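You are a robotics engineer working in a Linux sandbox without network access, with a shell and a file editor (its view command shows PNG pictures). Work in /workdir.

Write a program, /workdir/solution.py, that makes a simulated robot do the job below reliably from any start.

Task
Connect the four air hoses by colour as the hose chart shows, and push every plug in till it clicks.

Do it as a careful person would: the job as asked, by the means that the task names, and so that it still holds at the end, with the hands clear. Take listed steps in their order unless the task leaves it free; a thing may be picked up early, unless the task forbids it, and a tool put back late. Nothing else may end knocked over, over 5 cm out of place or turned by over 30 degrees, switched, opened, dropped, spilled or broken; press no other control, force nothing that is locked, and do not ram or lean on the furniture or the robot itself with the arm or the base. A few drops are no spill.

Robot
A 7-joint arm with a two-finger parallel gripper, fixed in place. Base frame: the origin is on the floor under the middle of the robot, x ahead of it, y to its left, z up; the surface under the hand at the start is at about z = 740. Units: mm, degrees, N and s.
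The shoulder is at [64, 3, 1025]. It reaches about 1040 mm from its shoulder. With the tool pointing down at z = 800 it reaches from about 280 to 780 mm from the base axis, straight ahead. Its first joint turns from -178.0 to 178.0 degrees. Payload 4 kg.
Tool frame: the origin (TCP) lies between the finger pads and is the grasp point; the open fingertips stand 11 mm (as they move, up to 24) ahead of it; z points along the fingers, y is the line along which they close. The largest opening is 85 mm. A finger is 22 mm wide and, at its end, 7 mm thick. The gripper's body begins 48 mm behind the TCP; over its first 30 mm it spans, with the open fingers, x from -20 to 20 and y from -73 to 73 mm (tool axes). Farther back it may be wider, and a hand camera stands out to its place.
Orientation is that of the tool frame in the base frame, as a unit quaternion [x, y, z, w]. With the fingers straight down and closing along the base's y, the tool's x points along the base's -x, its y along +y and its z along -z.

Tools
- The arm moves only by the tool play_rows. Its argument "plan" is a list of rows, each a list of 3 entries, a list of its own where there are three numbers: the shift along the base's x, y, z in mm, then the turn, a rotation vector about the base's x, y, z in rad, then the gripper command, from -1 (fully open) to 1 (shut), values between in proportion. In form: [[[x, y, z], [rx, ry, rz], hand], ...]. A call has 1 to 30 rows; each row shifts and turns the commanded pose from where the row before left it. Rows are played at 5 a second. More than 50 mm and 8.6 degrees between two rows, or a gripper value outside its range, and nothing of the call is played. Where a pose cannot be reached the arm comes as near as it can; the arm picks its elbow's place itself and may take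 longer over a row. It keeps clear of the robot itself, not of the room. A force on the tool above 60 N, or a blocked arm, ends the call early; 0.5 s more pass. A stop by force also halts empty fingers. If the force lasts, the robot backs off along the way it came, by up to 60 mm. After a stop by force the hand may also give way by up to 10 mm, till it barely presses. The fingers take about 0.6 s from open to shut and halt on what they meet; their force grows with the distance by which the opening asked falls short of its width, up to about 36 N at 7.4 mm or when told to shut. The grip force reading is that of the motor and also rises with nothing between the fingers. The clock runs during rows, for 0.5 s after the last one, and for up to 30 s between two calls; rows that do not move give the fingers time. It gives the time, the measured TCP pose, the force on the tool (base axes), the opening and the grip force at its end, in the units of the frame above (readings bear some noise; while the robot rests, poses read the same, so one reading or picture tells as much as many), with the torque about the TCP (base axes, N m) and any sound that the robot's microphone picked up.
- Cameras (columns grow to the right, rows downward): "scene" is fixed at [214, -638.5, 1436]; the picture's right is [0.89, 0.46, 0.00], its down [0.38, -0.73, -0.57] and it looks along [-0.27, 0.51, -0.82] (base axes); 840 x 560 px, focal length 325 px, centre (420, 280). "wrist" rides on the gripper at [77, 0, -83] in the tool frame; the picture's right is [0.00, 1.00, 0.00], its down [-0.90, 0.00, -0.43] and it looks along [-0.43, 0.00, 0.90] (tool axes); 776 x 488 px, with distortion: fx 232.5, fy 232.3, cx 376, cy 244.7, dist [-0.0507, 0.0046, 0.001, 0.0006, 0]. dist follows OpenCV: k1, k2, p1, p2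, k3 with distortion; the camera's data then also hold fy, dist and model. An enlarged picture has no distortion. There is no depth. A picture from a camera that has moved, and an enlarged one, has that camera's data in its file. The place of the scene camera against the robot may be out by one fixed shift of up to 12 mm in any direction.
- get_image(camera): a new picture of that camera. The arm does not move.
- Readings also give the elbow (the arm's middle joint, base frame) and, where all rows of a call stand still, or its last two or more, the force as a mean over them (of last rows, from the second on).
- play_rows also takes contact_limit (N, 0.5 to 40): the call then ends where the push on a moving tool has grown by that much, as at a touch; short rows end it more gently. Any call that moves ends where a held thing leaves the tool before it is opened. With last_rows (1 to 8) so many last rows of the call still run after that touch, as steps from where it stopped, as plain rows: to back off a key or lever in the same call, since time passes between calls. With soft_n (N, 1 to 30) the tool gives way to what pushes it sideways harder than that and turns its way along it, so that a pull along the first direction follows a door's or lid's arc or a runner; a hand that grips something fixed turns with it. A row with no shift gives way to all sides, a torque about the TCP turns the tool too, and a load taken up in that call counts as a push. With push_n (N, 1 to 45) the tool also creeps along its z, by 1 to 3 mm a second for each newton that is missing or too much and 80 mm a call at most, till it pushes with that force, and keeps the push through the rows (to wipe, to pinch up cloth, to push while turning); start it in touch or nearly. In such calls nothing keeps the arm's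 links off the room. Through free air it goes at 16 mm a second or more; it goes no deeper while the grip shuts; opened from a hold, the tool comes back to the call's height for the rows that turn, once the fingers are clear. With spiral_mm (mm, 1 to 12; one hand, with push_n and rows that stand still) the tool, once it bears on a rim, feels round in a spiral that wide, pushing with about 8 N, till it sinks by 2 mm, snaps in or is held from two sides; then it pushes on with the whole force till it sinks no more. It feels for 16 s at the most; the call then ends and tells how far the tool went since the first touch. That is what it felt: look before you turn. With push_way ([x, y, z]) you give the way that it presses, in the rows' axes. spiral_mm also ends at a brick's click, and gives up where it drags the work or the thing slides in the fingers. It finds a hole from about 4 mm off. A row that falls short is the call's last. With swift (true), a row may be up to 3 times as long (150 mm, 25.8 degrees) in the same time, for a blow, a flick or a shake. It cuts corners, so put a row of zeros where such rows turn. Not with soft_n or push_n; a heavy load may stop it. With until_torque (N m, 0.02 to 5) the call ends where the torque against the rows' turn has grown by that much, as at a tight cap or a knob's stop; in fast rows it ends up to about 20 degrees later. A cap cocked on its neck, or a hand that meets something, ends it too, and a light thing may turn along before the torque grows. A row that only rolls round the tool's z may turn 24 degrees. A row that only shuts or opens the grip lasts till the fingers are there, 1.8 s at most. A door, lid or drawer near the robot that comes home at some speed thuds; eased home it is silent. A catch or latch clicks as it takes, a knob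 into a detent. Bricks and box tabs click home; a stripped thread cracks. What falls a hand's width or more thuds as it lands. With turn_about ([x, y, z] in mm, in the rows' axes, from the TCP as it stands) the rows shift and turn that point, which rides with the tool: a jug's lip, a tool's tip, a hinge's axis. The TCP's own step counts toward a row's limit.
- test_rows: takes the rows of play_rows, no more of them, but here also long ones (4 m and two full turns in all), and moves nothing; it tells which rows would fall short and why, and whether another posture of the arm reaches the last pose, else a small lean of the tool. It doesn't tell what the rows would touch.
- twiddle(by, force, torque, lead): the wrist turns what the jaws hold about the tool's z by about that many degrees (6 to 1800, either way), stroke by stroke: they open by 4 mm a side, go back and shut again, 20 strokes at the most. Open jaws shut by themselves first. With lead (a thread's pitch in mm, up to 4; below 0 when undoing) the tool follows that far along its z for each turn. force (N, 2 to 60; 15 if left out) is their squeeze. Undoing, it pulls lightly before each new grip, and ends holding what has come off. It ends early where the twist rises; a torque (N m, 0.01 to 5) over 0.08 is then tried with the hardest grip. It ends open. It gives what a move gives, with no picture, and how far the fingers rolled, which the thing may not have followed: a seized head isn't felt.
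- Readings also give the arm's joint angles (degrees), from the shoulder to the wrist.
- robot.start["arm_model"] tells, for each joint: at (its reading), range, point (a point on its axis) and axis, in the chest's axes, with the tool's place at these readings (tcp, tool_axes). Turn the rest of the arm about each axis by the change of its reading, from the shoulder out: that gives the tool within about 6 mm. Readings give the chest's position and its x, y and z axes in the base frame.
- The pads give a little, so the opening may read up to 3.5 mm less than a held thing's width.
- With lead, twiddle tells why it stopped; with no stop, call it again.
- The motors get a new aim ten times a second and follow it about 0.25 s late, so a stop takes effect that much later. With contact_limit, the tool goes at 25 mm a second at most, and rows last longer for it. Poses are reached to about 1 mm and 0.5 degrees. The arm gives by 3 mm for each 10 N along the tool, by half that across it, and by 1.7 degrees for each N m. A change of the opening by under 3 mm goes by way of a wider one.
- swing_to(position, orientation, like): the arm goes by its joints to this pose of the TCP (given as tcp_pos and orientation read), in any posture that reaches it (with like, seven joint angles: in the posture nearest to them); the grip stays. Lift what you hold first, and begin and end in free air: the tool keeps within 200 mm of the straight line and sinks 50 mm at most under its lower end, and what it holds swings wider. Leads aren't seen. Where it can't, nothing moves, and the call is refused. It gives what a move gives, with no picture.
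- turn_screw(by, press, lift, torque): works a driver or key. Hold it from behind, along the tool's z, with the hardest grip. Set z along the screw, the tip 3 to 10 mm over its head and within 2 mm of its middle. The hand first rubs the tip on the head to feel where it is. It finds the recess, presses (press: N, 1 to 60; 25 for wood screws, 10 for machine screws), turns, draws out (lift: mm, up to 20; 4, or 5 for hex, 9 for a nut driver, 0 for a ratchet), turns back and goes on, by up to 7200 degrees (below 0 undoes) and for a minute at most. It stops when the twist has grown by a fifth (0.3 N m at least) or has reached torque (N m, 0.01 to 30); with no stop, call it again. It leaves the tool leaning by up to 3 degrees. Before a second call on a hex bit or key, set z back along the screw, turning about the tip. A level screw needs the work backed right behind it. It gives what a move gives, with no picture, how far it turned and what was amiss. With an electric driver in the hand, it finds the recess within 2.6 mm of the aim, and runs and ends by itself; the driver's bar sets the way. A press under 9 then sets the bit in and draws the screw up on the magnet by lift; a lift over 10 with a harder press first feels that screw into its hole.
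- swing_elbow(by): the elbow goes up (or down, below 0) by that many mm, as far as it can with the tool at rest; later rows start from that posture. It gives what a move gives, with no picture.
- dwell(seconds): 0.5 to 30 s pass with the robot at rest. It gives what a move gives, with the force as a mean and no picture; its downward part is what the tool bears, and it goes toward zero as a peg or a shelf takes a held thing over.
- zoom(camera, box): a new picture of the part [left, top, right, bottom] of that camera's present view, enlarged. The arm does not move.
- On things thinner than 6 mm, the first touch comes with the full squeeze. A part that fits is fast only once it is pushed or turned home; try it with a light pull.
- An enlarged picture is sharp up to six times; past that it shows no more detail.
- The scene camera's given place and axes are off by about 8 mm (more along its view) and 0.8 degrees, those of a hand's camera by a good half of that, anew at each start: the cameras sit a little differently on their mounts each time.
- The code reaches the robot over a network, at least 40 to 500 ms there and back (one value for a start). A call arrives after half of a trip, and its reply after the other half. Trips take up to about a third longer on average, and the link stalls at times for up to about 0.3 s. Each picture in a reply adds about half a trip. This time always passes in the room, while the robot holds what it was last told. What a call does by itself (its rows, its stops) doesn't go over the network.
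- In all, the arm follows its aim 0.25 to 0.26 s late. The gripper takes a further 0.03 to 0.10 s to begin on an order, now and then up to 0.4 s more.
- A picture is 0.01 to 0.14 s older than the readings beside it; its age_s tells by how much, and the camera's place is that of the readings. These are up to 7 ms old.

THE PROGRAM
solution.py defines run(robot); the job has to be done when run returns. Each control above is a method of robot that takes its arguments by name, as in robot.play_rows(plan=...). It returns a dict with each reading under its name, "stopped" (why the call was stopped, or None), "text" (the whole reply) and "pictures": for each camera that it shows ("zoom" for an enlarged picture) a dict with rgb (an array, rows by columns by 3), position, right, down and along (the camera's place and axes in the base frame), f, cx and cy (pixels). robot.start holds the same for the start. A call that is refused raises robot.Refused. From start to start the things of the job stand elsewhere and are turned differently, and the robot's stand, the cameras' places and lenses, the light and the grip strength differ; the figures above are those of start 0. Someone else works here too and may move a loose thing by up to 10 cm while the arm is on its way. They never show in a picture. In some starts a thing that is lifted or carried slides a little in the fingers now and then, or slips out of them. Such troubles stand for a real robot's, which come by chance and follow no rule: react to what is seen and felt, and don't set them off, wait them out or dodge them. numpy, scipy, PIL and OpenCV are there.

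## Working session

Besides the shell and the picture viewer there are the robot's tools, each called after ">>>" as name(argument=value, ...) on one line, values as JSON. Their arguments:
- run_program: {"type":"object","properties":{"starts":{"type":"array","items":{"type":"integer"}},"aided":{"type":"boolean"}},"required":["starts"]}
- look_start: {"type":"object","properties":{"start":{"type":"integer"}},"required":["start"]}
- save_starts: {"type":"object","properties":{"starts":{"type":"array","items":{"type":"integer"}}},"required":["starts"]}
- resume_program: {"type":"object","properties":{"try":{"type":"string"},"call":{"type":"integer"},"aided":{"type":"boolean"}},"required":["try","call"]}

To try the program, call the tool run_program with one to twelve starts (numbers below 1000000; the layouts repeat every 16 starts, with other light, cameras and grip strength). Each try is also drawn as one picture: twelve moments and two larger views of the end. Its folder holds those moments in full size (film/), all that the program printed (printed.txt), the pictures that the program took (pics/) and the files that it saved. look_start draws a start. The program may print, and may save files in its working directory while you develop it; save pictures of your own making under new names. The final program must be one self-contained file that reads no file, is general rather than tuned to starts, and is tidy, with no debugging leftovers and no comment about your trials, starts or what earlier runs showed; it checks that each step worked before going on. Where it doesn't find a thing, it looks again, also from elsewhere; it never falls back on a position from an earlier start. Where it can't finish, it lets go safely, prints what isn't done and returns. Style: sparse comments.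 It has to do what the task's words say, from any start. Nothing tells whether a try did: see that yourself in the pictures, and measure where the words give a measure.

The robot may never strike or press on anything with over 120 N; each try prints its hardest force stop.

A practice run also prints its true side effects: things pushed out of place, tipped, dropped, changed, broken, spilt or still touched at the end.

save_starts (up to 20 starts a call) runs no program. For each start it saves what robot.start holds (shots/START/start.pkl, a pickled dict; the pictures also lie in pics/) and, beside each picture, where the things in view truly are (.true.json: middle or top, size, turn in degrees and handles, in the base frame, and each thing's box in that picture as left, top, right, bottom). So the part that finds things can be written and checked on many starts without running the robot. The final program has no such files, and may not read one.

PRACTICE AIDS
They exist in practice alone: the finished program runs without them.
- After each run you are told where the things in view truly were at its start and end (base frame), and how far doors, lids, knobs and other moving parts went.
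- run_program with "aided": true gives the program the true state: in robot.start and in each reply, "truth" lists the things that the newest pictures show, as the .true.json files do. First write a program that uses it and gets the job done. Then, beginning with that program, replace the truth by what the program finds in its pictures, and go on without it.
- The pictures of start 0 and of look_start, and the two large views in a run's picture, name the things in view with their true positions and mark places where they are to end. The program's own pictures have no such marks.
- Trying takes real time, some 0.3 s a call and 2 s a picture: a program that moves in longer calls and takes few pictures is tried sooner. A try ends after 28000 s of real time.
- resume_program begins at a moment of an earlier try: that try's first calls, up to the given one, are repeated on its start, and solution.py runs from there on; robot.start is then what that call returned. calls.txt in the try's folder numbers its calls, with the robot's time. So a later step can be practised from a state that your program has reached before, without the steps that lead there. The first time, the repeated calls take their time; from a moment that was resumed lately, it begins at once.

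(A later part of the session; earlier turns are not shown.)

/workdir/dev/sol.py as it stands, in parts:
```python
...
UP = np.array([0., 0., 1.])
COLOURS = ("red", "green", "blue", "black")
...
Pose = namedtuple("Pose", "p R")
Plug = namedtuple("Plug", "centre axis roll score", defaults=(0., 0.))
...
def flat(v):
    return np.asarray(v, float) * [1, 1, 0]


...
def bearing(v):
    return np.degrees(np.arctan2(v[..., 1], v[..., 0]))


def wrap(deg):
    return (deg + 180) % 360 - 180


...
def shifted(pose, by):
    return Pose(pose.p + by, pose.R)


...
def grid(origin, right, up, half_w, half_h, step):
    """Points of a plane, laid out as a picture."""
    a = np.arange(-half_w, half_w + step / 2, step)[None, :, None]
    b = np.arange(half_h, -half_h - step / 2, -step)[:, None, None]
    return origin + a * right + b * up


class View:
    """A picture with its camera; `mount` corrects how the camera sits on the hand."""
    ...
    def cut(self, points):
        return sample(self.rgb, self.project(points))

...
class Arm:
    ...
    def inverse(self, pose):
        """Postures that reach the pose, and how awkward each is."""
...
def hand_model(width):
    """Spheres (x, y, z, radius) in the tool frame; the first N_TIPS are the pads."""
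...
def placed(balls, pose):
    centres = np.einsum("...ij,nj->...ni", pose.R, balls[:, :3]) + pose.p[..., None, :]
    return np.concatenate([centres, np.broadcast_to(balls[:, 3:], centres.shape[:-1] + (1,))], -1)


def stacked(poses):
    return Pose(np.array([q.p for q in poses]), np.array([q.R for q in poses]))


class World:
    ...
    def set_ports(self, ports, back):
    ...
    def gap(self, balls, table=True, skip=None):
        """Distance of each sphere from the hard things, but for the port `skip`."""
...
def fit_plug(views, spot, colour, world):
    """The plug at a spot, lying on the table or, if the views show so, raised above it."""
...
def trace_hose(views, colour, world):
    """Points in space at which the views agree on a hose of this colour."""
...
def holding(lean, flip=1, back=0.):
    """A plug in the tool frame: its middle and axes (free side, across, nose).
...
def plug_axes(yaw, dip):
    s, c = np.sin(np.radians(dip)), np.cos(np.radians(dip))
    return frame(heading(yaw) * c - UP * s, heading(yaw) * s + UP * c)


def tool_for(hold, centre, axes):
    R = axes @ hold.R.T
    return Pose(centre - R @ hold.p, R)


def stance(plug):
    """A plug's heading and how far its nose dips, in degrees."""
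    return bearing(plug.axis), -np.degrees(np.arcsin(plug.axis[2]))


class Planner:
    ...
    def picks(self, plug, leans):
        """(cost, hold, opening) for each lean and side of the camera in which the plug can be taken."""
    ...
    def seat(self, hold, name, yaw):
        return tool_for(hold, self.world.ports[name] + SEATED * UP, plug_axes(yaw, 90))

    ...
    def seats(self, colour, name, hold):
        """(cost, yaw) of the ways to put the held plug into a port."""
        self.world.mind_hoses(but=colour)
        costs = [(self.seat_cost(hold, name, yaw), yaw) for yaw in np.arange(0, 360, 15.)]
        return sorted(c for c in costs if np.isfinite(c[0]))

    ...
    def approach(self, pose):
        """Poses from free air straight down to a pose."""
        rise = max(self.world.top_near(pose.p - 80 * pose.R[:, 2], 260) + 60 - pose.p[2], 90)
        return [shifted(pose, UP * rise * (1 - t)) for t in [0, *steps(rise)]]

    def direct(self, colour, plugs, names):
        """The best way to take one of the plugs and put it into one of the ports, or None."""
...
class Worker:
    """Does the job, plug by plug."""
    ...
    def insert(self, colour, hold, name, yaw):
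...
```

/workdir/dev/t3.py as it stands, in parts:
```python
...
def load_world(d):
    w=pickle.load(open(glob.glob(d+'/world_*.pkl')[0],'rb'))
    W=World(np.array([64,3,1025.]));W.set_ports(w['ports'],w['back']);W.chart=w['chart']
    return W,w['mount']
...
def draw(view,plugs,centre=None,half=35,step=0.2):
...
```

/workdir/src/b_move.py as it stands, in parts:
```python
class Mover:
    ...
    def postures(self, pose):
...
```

```bash
cd /workdir; cut -c1-260 runs/012_start0/log.txt
```

```text
[6] valve labels ['4', '3', '2', '1'] [-0.01, 0.62] [0.88 0.72 0.71 0.75]
[6] labels ['A', 'B'] [1.71] [0.81 0.79]
[6] labels ['D', 'C'] [1.75] [0.84 0.75]
[9] chart [ 495.13 -515.01  740.  ] -30.16 [0.86 0.87 0.85 0.89 0.93 0.92 0.88 0.87]
[9] chart read ['1', '2', '3', '4'] ['A', 'B', 'C', 'D'] 0.86 0.77 [[0.11, 1.0], [0.09, 0.91], [0.08, 0.83], [0.08, 1.0]]
[32] calibration [-1.75 -2.51 -2.73] [-0.24  0.15 -0.27] z 796.47 err [0.14 0.35 0.82] [7 7 7 7 3 4 2 3] 1.89
[32] chart [ 496.66 -514.73  739.47] -30.16 [0.84 0.84 0.81 0.84 0.93 0.94 0.86 0.84]
[47] inspect red [([508.6, -106.1, 746.5], [-139.0, -0.0], 0.67), ([478.8, -71.6, 746.5], [-140.0, -0.0], 0.71)] {'red': (580, 747), 'green': (561, 745), 'blue': (447, 747), 'black': (1392, 987)}
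[47] PLAN red A cost 4.94 lean 45.0 flip -1.0 open 28 yaw -150.14 [478.84 -71.56 746.47]
[51] near [-1.87 -2.75 -0.  ] 0.04 0.64
[57] down [ 0.25  0.43 -0.01] None
[58] width 15.9 [0.5, -0.7, -0.2]
[67] carried True 15.9 None [ 0.81  0.38 -0.76]
[73] touch [-1.29 -0.82  6.94] [-0.3, 0.3, 2.6]
[74] pushed [-1.09 -0.72  6.64] [-0.9, 1.9, 14.5] [] None
[77] TROUBLE the red plug did not click into port A
[96] inspect red [([482.2, -141.9, 746.5], [61.0, -0.0], 0.7), ([413.3, -168.5, 788.6], [142.0, -0.0], 0.68), ([444.3, -206.1, 773.7], [-127.0, -56.0], 0.29)] {'red': (557, 797), 'green': (361, 855), 'blue': (553, 885), 'black': (1171, 1067)}
[96] PLAN red 2 cost 6.08 lean 20.0 flip -1.0 open 28 yaw 179.86 [ 482.25 -141.94  746.48]
[101] near [ 1.91  1.66 -0.01] 0.79 0.72
[107] down [ 0.2  -1.07 -0.49] None
[108] width 16.1 [0.2, 0.1, 0.8]
[113] carried True 16.1 None [ 0.55 -0.52 -1.43]
[119] touch [-0.05 -0.02  7.37] [1.4, -1.9, 1.9]
[120] pushed [ 0.25 -0.12 -0.53] [0.1, -0.9, 9.6] [] None
[123] TROUBLE the red plug did not click into port 2
[140] inspect red [([380.4, -163.1, 772.6], [65.0, 16.0], 0.66), ([460.6, -375.9, 809.8], [112.0, 81.0], 0.42), ([363.2, -324.0, 761.7], [50.0, -62.0], 0.28)] {'red': (237, 851), 'green': (322, 849), 'blue': (374, 749), 'black': (471, 1055)}
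[140] TROUBLE the red plug cannot be reached
[154] inspect red [([380.7, -162.9, 772.3], [65.0, 16.0], 0.68), ([460.6, -375.5, 815.6], [105.0, 84.0], 0.39)] {'red': (275, 845), 'green': (253, 841), 'blue': (347, 747), 'black': (373, 1003)}
[154] TROUBLE the red plug cannot be reached
[170] inspect green [([88.3, -441.0, 750.0], [84.0, 0.0], 0.64), ([132.5, -446.0, 749.2], [83.0, -0.0], 0.68)] {'red': (324, 837), 'green': (486, 747), 'blue': (488, 747), 'black': (487, 939)}
[170] PLAN green D cost 4.53 lean 35.0 flip -1.0 open 28 yaw 164.86 [ 132.46 -446.    749.22]
[175] near [-0.58 -1.08 -0.  ] 1.04 0.59
[181] down [-0.1   0.15 -0.72] None
[182] width 15.9 [0.3, -0.1, -0.3]
[188] carried True 15.9 None [-2.06  2.05 -0.72]
[194] touch [-0.16 -1.85 13.38] [0.1, 0.3, 0.6]
[195] pushed [ 3.94  3.65 -0.12] [-0.1, -0.5, 1.2] ['snap'] stopped in row 5: it sank and bears again, or is held from two sides; the commanded pose is now the measured one
[213] inspect green [([85.8, -428.9, 748.7], [145.0, -1.0], 0.65)] {'red': (293, 837), 'green': (451, 849), 'blue': (479, 747), 'black': (491, 923)}
[213] PLAN green 3 cost 5.37 lean 45.0 flip -1.0 open 28 yaw -60.14 [  85.76 -428.93  748.71]
[217] near [ 1.08  0.12 -0.02] 0.45 0.58
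[223] down [ 0.43 -0.59 -0.91] None
[224] width 15.9 [-0.8, -0.7, 0.6]
[229] carried True 15.9 None [ 0.53 -0.48 -1.79]
[235] touch [-0.77  0.22 10.41] [0.2, 0.8, -0.2]
[236] pushed [-0.47  1.82  0.41] [0.1, 0.5, -0.5] ['snap'] stopped in row 5: it sank and bears again, or is held from two sides; the commanded pose is now the measured one
[254] inspect blue [([514.4, -183.8, 746.5], [-111.0, -0.0], 0.72), ([556.5, -199.5, 746.5], [-111.0, -0.0], 0.71)] {'red': (313, 851), 'green': (355, 847), 'blue': (413, 749), 'black': (961, 1013)}
[254] PLAN blue 1 cost 5.8 lean 55.0 flip 1.0 open 28 yaw 179.86 [ 556.46 -199.49  746.49]
[261] near [ 0.3  -0.97 -0.  ] 0.13 0.68
[267] down [ 0.76  1.33 -0.54] None
[268] width 16.1 [-0.3, 0.9, 3.6]
[277] carried True 15.5 None [ 1.23 -0.26 -2.19]
[282] touch [-0.37 -0.86  6.91] [1.6, -2.7, 0.5]
[283] pushed [ 0.03 -0.66 -0.09] [1.2, -0.7, 9.2] ['snap'] None
[302] inspect blue [([473.0, -229.8, 750.0], [58.0, 9.0], 0.69), ([366.5, -369.4, 793.8], [-140.0, 1.0], 0.25)] {'red': (321, 849), 'green': (352, 849), 'blue': (407, 851), 'black': (523, 989)}
[302] PLAN blue C cost 9.91 lean 35.0 flip -1.0 open 22 yaw -165.14 [ 473.05 -229.8   750.  ]
[306] near [ 0.36 -0.68  0.06] 0.0 0.68
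[312] down [-1.1  -0.87 -0.45] None
[313] width 16.0 [-0.5, 0.5, 0.2]
[318] carried True 16.0 None [ 0.43  1.42 -0.89]
[324] touch [ 1.83  0.12 12.21] [-1.0, 0.2, 1.2]
[325] pushed [ 1.83  2.32 -0.09] [-0.6, 0.0, -0.8] ['snap'] stopped in row 5: it sank and bears again, or is held from two sides; the commanded pose is now the measured one
[342] inspect black [([215.6, -549.5, 746.5], [63.0, -0.0], 0.62), ([184.2, -533.3, 746.5], [70.0, 0.0], 0.62)] {'red': (158, 859), 'green': (202, 849), 'blue': (319, 871), 'black': (1006, 1021)}
[342] TROUBLE the black plug cannot be reached
[357] inspect black [([183.5, -533.5, 748.0], [70.0, -1.0], 0.68), ([215.4, -549.8, 746.5], [62.0, -0.0], 0.65)] {'red': (240, 849), 'green': (321, 847), 'blue': (430, 867), 'black': (1076, 1057)}
[357] TROUBLE the black plug cannot be reached
[374] inspect black [([183.7, -533.3, 748.9], [70.0, 3.0], 0.68), ([215.1, -549.9, 746.5], [62.0, -0.0], 0.66), ([113.0, -274.5, 746.5], [53.0, 0.0], 0.31)] {'red': (214, 849), 'green': (238, 849), 'blue': (343, 863), 'black': (849, 1047)}
[374] TROUBLE the black plug cannot be reached
[391] inspect black [([183.2, -533.5, 746.5], [70.0, 0.0], 0.67), ([215.1, -549.7, 746.5], [62.0, -0.0], 0.7), ([131.7, -256.9, 746.5], [-135.0, -0.0], 0.36)] {'red': (277, 849), 'green': (340, 845), 'blue': (428, 863), 'black': (1098, 1057)}
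[391] TROUBLE the black plug cannot be reached
```

View /workdir/runs/012_start0/film.png

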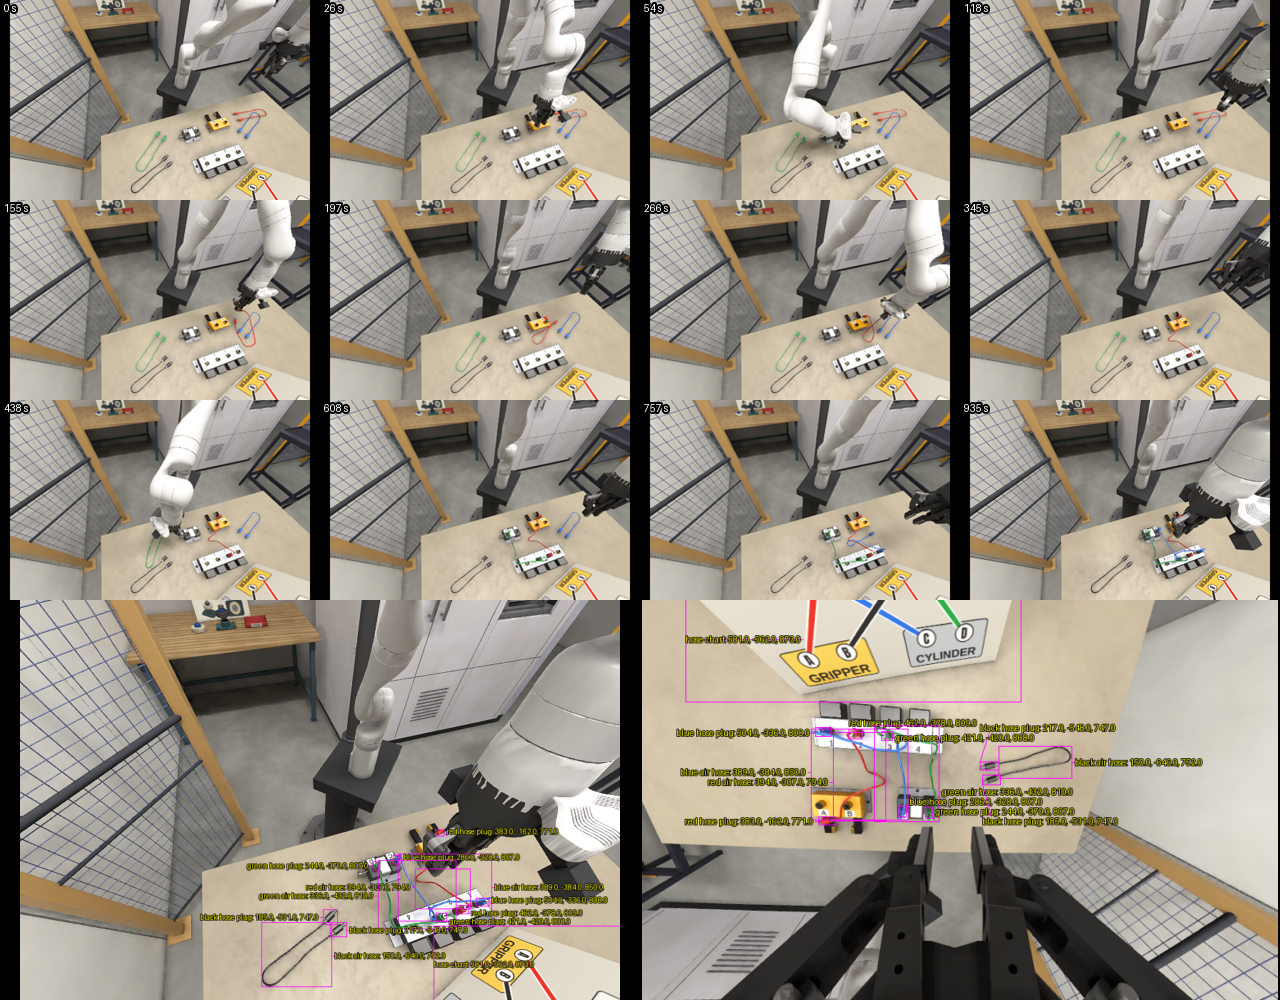

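```bash
cd /workdir && cat >> dev/t3.py <<'E'
COL={'red':(255,0,0),'green':(0,200,0),'blue':(0,80,255),'black':(255,0,255)}
def load_inspect(f):
    W,mount=load_world(os.path.dirname(f));d=pickle.load(open(f,'rb'))
    W.seated=d['seated']
    return W,d,[View(p,h,mount) for p,h in d['views']],[(Plug(*s),[View(p,h,mount) for p,h in z]) for s,z in d['close']]
def show_cloud(W,views,traces,size=(776,488)):
    pts=grid(flat(W.middle)+UP*(W.table+8),W.right,W.back,465,292,1.2)
    top=views[0].cut(pts)[:488,:776].copy()//2+100
    side=np.full((200,776,3),230,np.uint8);side[190]=0;side[190-int(57/1.2)]=160
    for c,P in traces.items():
        u=(P-W.middle)@W.right;v=(P-W.middle)@W.back;z=P[:,2]-W.table
        for a,b,h in zip(u,v,z):
            cv2.circle(top,(int((a+465)/1.2),int((292-b)/1.2)),1,COL[c],-1);cv2.circle(side,(int((a+465)/1.2),int(190-h/1.7)),1,COL[c],-1)
    return np.vstack([top,side])
E
cat > /tmp/v.py <<'E'
import sys;sys.path.insert(0,'/workdir/dev')
from t3 import *
rows=[]
for f in sys.argv[1:]:
    W,d,views,close=load_inspect(f)
    t=time.time();tr={c:trace_hose(views,c,W) for c in COLOURS};print(time.time()-t)
    rows.append(np.hstack([np.vstack([views[1].rgb,np.zeros((200,776,3),np.uint8)]),show_cloud(W,views,tr)]))
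cv2.imwrite('dev/t.png',np.vstack(rows)[...,::-1])
E
python3 /tmp/v.py runs/012_start0/inspect_302.pkl runs/012_start0/inspect_342.pkl
```

```text
1.065645456314087
1.0225682258605957
```

View /workdir/dev/t.png

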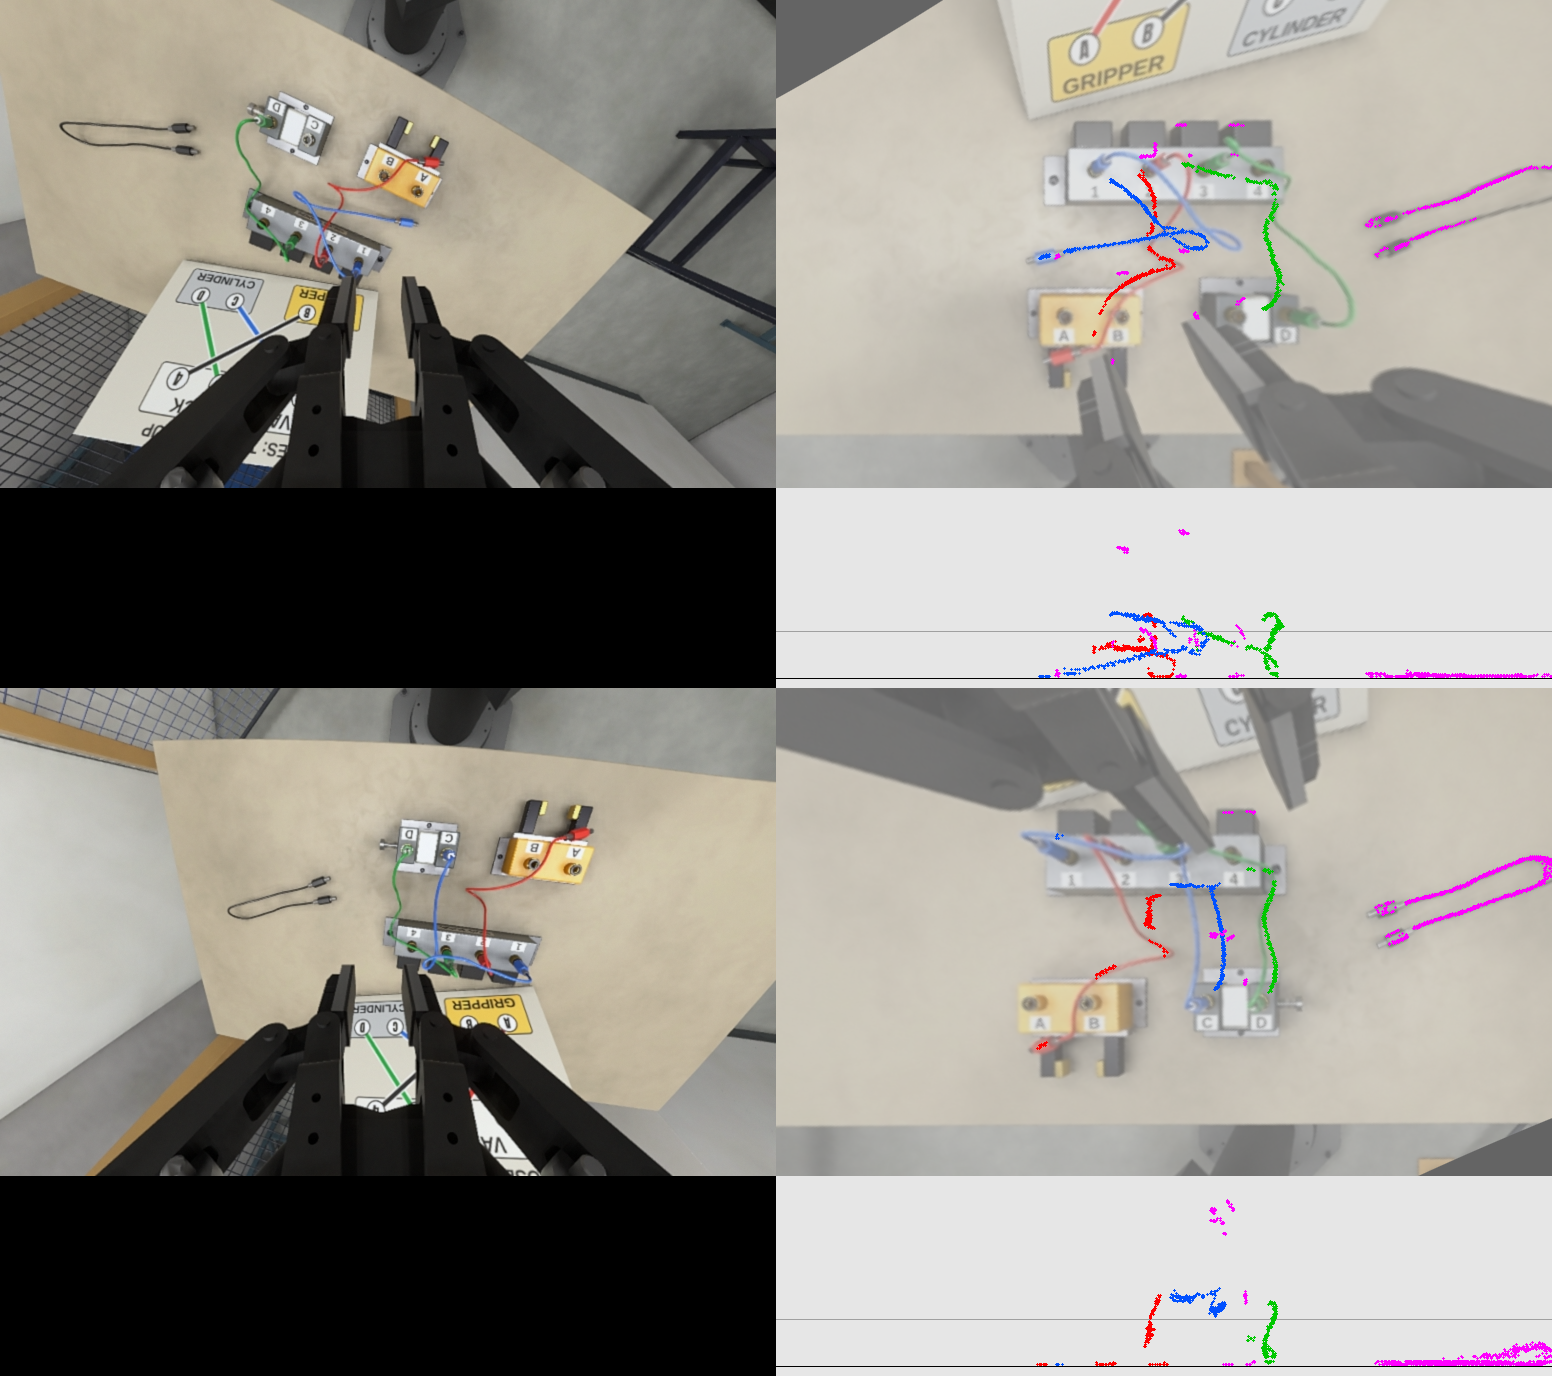

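```bash
cd /workdir && cat > /tmp/v.py <<'E'
import sys;sys.path.insert(0,'/workdir/dev')
from t3 import *
d=sys.argv[1];W,mount=load_world(d);r1=[];r2=[]
for f in sorted(glob.glob(d+'/near_*.pkl')):
    o=pickle.load(open(f,'rb'));V=View(*o['view'],mount);p=Plug(*o['plug'])
    r1.append(draw(V,[p],half=30,step=0.2))
for f in sorted(glob.glob(d+'/hover_*.pkl')):
    o=pickle.load(open(f,'rb'));V=View(*o['view'],mount);h=Pose(*o['hold']);q=Pose(*o['pose'])
    p=Plug(q.p+q.R@h.p,q.R@h.R[:,2])
    r2.append(draw(V,[p],p.centre-UP*12,half=30,step=0.2))
cv2.imwrite('dev/t.png',np.vstack([np.hstack(r1),np.hstack(r2)])[...,::-1])
E
python3 /tmp/v.py runs/012_start0; sed -n 48,78p runs/012_start0/trace.txt | cut -c1-230
```

```text
48 106 play_rows {'plan': 2} 117.8 [435.9, -255.1, 1073.7] [0.3, -0.3, -0.3] 28.1 [-24  16  27  86 -23  77  34] {'mean force': '[-0.08, 0.3, 0.19]'}
49 107 swing_to {} 120.8 [487.6, -63.9, 1017.4] [0.1, -0.2, 0.0] 28.1 [ 13  45  12  61  19 110  40] {}
50 110 play_rows {'plan': 6, 'contact_limit': 4} 130.1 [490.2, -67.2, 805.2] [0.2, -0.4, -0.1] 28.1 [12 61 11 71 16 87 30] {}
51 112 zoom {'camera': 'wrist', 'box': [268, 153, 476, 283]} None None None None [] {'3.66 times; it has a': ''}
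52 113 play_rows {'plan': 1, 'contact_limit': 4} 132.7 [483.1, -64.8, 776.3] [-1.4, 0.8, -0.2] 28.1 [12 63 10 73 15 83 28] {}
53 113 play_rows {'plan': 1} 133.6 [485.2, -66.5, 777.9] [1.0, 0.0, -1.2] 28.1 [12 63 10 72 16 84 29] {}
54 114 play_rows {'plan': 1} 134.5 [485.3, -66.3, 778.0] [-0.3, 0.6, -1.2] 28.1 [12 63 10 72 16 84 28] {}
55 114 play_rows {'plan': 1} 135.4 [486.1, -68.3, 776.2] [0.6, -0.2, -0.7] 28.1 [12 63 10 71 16 84 29] {}
56 115 play_rows {'plan': 1} 136.4 [485.5, -67.5, 777.4] [-0.1, 0.4, 0.7] 28.1 [12 63 10 72 16 84 28] {}
57 115 play_rows {'plan': 5, 'contact_limit': 3} 138.1 [485.9, -66.6, 765.2] [-0.3, -0.5, -0.5] 28.1 [12 64 10 72 15 83 28] {}
58 117 play_rows {'plan': 2} 139.4 [485.5, -66.2, 765.2] [0.5, -0.7, -0.2] 15.9 [12 64 10 72 15 83 28] {'mean force': '[0.02, 0.19, -0.02]'}
59 124 play_rows {'plan': 4, 'contact_limit': 4} 145.6 [486.4, -66.3, 892.3] [0.7, 0.2, -0.9] 15.9 [12 52 10 70 17 95 33] {}
60 126 play_rows {'plan': 8, 'contact_limit': 4} 148.0 [469.1, -98.3, 890.9] [-0.1, 0.1, -0.5] 15.9 [ 0 43 14 80  1 83 23] {}
61 130 play_rows {'plan': 8, 'contact_limit': 4} 150.3 [449.6, -122.4, 893.8] [0.2, 0.1, 0.6] 15.9 [ -5  30  19  99 -10  62  10] {}
62 133 play_rows {'plan': 8, 'contact_limit': 4} 152.6 [434.2, -140.9, 892.3] [0.0, -0.1, 0.2] 15.9 [  6  20  30 117 -10  37 -18] {}
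63 136 swing_to {} 154.9 [433.3, -142.3, 892.7] [-0.5, -0.5, -1.4] 15.9 [-16  19   2 116   6  37 -34] {}
64 139 play_rows {'plan': 8, 'contact_limit': 4} 157.2 [424.5, -159.8, 887.5] [-0.5, -0.4, -0.4] 15.9 [ 19  22  30 125  32  29 -96] {}
65 142 swing_to {} 159.3 [423.2, -159.5, 888.6] [0.2, -0.6, 0.1] 15.9 [  -3   20    1  124   47   36 -110] {}
66 144 play_rows {'plan': 8, 'contact_limit': 4} 161.6 [419.3, -180.2, 883.4] [0.8, -0.9, -0.2] 15.9 [  12   36   10  112   45   58 -140] {}
67 146 play_rows {'plan': 2, 'contact_limit': 4} 164.0 [420.2, -179.3, 841.5] [0.0, 0.3, -0.3] 15.9 [  12   42   11  112   46   53 -145] {}
68 147 play_rows {'plan': 1} 165.0 [420.3, -179.3, 842.8] [0.2, 0.5, -0.3] 15.9 [  12   41   11  112   46   53 -145] {}
69 148 play_rows {'plan': 1} 165.9 [418.9, -178.4, 842.9] [0.4, 0.8, 0.1] 15.9 [  12   41   11  113   46   53 -144] {}
70 149 play_rows {'plan': 1} 166.8 [419.5, -180.5, 841.3] [0.0, -1.3, 0.2] 15.9 [  11   41   10  113   47   53 -145] {}
71 150 play_rows {'plan': 1} 167.8 [419.2, -179.3, 842.4] [-0.1, -0.3, -0.6] 15.9 [  11   41   10  112   47   54 -145] {}
72 151 zoom {'camera': 'wrist', 'box': [307, 233, 451, 323]} None None None None [] {'5.34 times; it has a': ''}
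73 153 play_rows {'plan': 9, 'contact_limit': 4} 170.6 [418.1, -180.5, 827.2] [-0.3, 0.3, 2.6] 15.9 [  12   43   11  113   48   52 -147] {}
74 155 play_rows {'plan': 5, 'push_n': 14, 'push_way': [0, 0, -1]} 172.3 [418.3, -180.4, 826.9] [-0.9, 1.9, 14.5] 15.9 [  12   44   11  113   48   52 -148] {'mean force': '[-0.78, 1.53, 12.59]'}
75 156 play_rows {'plan': 2} 174.1 [418.3, -180.2, 827.0] [-0.2, -0.5, 0.8] 26.6 [  12   44   11  113   48   52 -148] {'mean force': '[0.17, 0.31, -0.1]'}
76 159 play_rows {'plan': 3, 'contact_limit': 5} 179.2 [438.8, -105.6, 898.5] [0.6, 0.4, 0.5] 26.6 [  18   36    7  105   38   68 -141] {}
77 161 play_rows {'plan': 4, 'contact_limit': 5} 185.9 [436.6, -102.7, 1048.9] [-0.4, 0.4, 0.5] 26.6 [  19   23    6   94   37   88 -128] {}
78 164 swing_to {} 190.2 [440.6, -124.6, 1024.9] [0.1, 0.5, 0.2] 26.6 [-24  19 -32  96  33  79 -79] {}
```

View /workdir/dev/t.png

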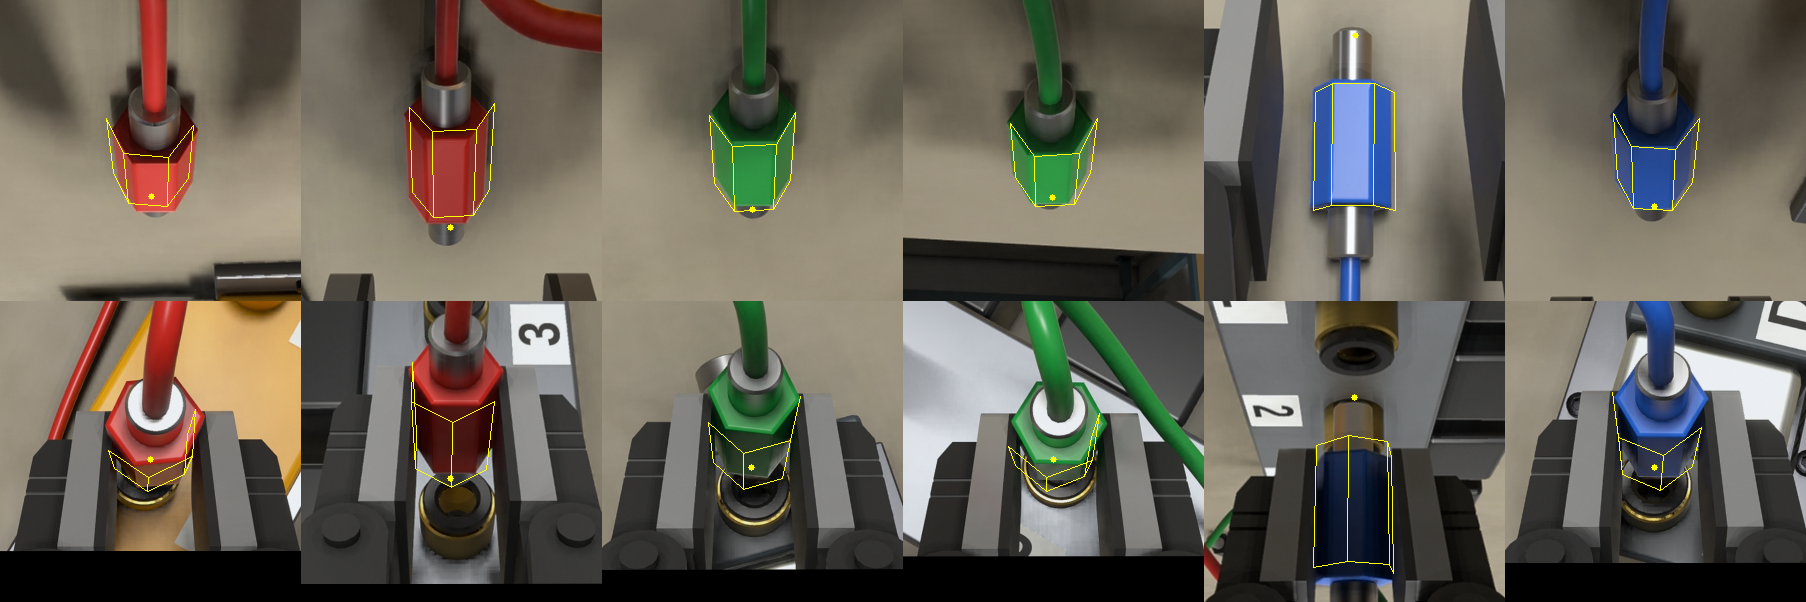

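```bash
cd /workdir && cat >> dev/t3.py <<'E'
class Dummy:
    class Refused(Exception): pass
def offline(f):
    d=os.path.dirname(f);r=Dummy();r.start=pickle.load(open(d+'/start.pkl','rb'))
    w=Worker(r);o=pickle.load(open(glob.glob(d+'/world_*.pkl')[0],'rb'))
    W=w.world;W.set_ports(o['ports'],o['back']);W.chart=o['chart'];w.links=o['links'];w.mover.mount=o['mount']
    _,i,views,close=load_inspect(f);W.seated=i['seated']
    W.traces={c:trace_hose(views,c,W) for c in COLOURS}
    w.mover.state=dict(r.start);w.mover.state['joint angles']=i['joints'];w.mover.state['width']=28
    plugs=[fit_plug(z,s,i['colour'],W) for s,z in close]
    return w,i['colour'],[p for p in plugs if p.score>0.5]
E
cat > /tmp/v.py <<'E'
import sys;sys.path.insert(0,'/workdir/dev')
from t3 import *
w,c,plugs=offline('runs/012_start0/inspect_342.pkl');P=w.planner;W=w.world
for p in plugs:
    t=time.time();pk=P.picks(p,(55,45,35,20));print({k:round(float(v[0]),1) for k,v in pk.items()},time.time()-t)
for name in '4B':
  for k in pk:
    t=time.time();print(name,k,[(round(float(a),1),int(wrap(b-bearing(W.right)))) for a,b in P.seats(c,name,holding(*k))[:8]],round(time.time()-t,2))
p=plugs[1];cost,hold,op=pk[55,1]
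down=P.approach(tool_for(hold,p.centre,plug_axes(*stance(p))));print([d.p for d in down])
print([len(w.mover.postures(d)[0]) for d in down])
t=time.time();print(P.direct(c,plugs,['4','B']),time.time()-t)
E
python3 /tmp/v.py
```

```text
{(35, 1): 2.5, (35, -1): 2.5, (20, 1): 0.0, (20, -1): 0.0} 0.21379613876342773
{(35, 1): 1.5, (35, -1): 1.5, (20, 1): 0.0, (20, -1): 0.0} 0.21703577041625977
4 (35, 1) [(0.1, -45), (0.1, -30), (0.1, -15), (2.6, -60)] 0.07
4 (35, -1) [(0.1, -45), (0.1, -30), (0.1, -15), (2.1, -60)] 0.08
4 (20, 1) [(0.5, -30), (0.7, -15), (2.0, -45)] 0.07
4 (20, -1) [(0.0, -30), (0.2, -15), (1.6, -45), (4.1, -60)] 0.09
B (35, 1) [(0.1, 179), (0.1, -165), (0.1, -150), (0.4, 164), (0.8, -30), (0.8, -135), (3.1, 29)] 0.1
B (35, -1) [(0.1, 179), (0.1, -165), (0.1, -150), (0.4, 164), (0.8, -30), (0.8, -135), (2.3, 29)] 0.11
B (20, 1) [(0.6, 179), (1.4, -165), (1.5, -150), (2.4, -135)] 0.09
B (20, -1) [(0.5, 179), (1.4, -165), (1.5, -135), (1.5, -150)] 0.09Traceback (most recent call last):
  File "/tmp/v.py", line 9, in <module>
    p=plugs[1];cost,hold,op=pk[55,1]
                            ~~^^^^^^
KeyError: (55, 1)
```

```bash
cd /workdir && cat > /tmp/v.py <<'E'
import sys;sys.path.insert(0,'/workdir/dev')
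from t3 import *
w,c,plugs=offline('runs/012_start0/inspect_342.pkl');P=w.planner;W=w.world;m=w.mover
print(m.arm.low,m.arm.high,m.arm.upper,m.arm.fore,m.arm.hand)
for k in ((35,1),(35,-1)):
  hold=holding(*k)
  for y in range(-180,180,30):
    pose=P.seat(hold,'4',y+bearing(W.right))
    way = [shifted(pose, UP * h) for h in (0, 30, 70, 120)]+[shifted(pose, -pose.R[:, 2] * d) for d in (30, 70, 120)]
    g=W.gap(placed(hand_model(26), stacked(way)),skip='4')
    print(k,y,'gap %.1f'%g.min(),np.unravel_index(g.argmin(),g.shape),[(len(m.arm.inverse(q)[0]),len(m.postures(q)[0])) for q in way])
p=plugs[1];cost,hold,op=P.picks(p,(35,))[35,1]
down=P.approach(tool_for(hold,p.centre,plug_axes(*stance(p))));print([d.p for d in down])
print([len(w.mover.postures(d)[0]) for d in down])
E
python3 /tmp/v.py 2>&1 | sed 's/np.int64//g'
```

```text
[-175. -126. -175.   16. -175. -117. -175.] [175. 126. 175. 145. 175. 117. 175.] 420.82354972125785 314.4169365667187 309.50029079146276
(35, 1) -180 gap -15.2 ((4), (34)) [(28, 28), (28, 28), (28, 28), (26, 26), (28, 28), (26, 26), (26, 26)]
(35, 1) -150 gap -12.3 ((0), (38)) [(32, 32), (32, 32), (32, 32), (31, 31), (32, 32), (32, 32), (30, 30)]
(35, 1) -120 gap -5.9 ((0), (39)) [(32, 32), (33, 33), (34, 34), (34, 34), (31, 31), (29, 29), (0, 0)]
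(35, 1) -90 gap -6.0 ((4), (46)) [(33, 33), (35, 35), (34, 34), (36, 36), (33, 33), (0, 0), (0, 0)]
(35, 1) -60 gap 11.9 ((0), (46)) [(29, 29), (30, 30), (28, 28), (28, 28), (28, 28), (29, 29), (30, 30)]
(35, 1) -30 gap 13.8 ((0), (8)) [(28, 28), (28, 28), (28, 28), (28, 28), (28, 28), (28, 28), (26, 26)]
(35, 1) 0 gap 13.8 ((0), (8)) [(26, 26), (23, 23), (23, 23), (22, 22), (24, 24), (19, 19), (0, 0)]
(35, 1) 30 gap 13.8 ((0), (8)) [(0, 0), (0, 0), (0, 0), (0, 0), (0, 0), (0, 0), (0, 0)]
(35, 1) 60 gap -17.1 ((6), (35)) [(0, 0), (0, 0), (0, 0), (0, 0), (0, 0), (0, 0), (0, 0)]
(35, 1) 90 gap -57.7 ((0), (55)) [(0, 0), (0, 0), (0, 0), (0, 0), (0, 0), (0, 0), (0, 0)]
(35, 1) 120 gap -57.0 ((0), (55)) [(0, 0), (0, 0), (0, 0), (0, 0), (0, 0), (0, 0), (0, 0)]
(35, 1) 150 gap -15.5 ((6), (47)) [(22, 22), (20, 20), (17, 17), (11, 11), (16, 16), (0, 0), (0, 0)]
(35, -1) -180 gap -2.8 ((0), (42)) [(28, 28), (28, 28), (28, 28), (26, 26), (28, 28), (26, 26), (26, 26)]
(35, -1) -150 gap -12.3 ((0), (26)) [(32, 32), (32, 32), (32, 32), (31, 31), (32, 32), (32, 32), (30, 30)]
(35, -1) -120 gap -5.9 ((0), (27)) [(32, 32), (33, 33), (34, 34), (34, 34), (31, 31), (29, 29), (0, 0)]
(35, -1) -90 gap 7.3 ((4), (32)) [(33, 33), (35, 35), (34, 34), (36, 36), (33, 33), (0, 0), (0, 0)]
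(35, -1) -60 gap 13.8 ((0), (0)) [(29, 29), (30, 30), (28, 28), (28, 28), (28, 28), (29, 29), (30, 30)]
(35, -1) -30 gap 13.8 ((0), (0)) [(28, 28), (28, 28), (28, 28), (28, 28), (28, 28), (28, 28), (26, 26)]
(35, -1) 0 gap 13.8 ((0), (0)) [(26, 26), (23, 23), (23, 23), (22, 22), (24, 24), (19, 19), (0, 0)]
(35, -1) 30 gap 13.8 ((0), (0)) [(0, 0), (0, 0), (0, 0), (0, 0), (0, 0), (0, 0), (0, 0)]
(35, -1) 60 gap -2.7 ((4), (55)) [(0, 0), (0, 0), (0, 0), (0, 0), (0, 0), (0, 0), (0, 0)]
(35, -1) 90 gap -57.7 ((0), (55)) [(0, 0), (0, 0), (0, 0), (0, 0), (0, 0), (0, 0), (0, 0)]
(35, -1) 120 gap -57.0 ((0), (55)) [(0, 0), (0, 0), (0, 0), (0, 0), (0, 0), (0, 0), (0, 0)]
(35, -1) 150 gap -12.2 ((0), (38)) [(22, 22), (20, 20), (17, 17), (11, 11), (16, 16), (0, 0), (0, 0)]
[array([ 181.03, -541.92, 1081.47]), array([ 181.03, -541.92, 1042.09]), array([ 181.03, -541.92, 1002.72]), array([ 181.03, -541.92,  963.34]), array([ 181.03, -541.92,  923.96]), array([ 181.03, -541.92,  884.58]), array([ 181.03, -541.92,  845.2 ]), array([ 181.03, -541.92,  805.82]), array([ 181.03, -541.92,  766.44])]
[0, 0, 0, 0, 0, 0, 4, 18, 22]
```

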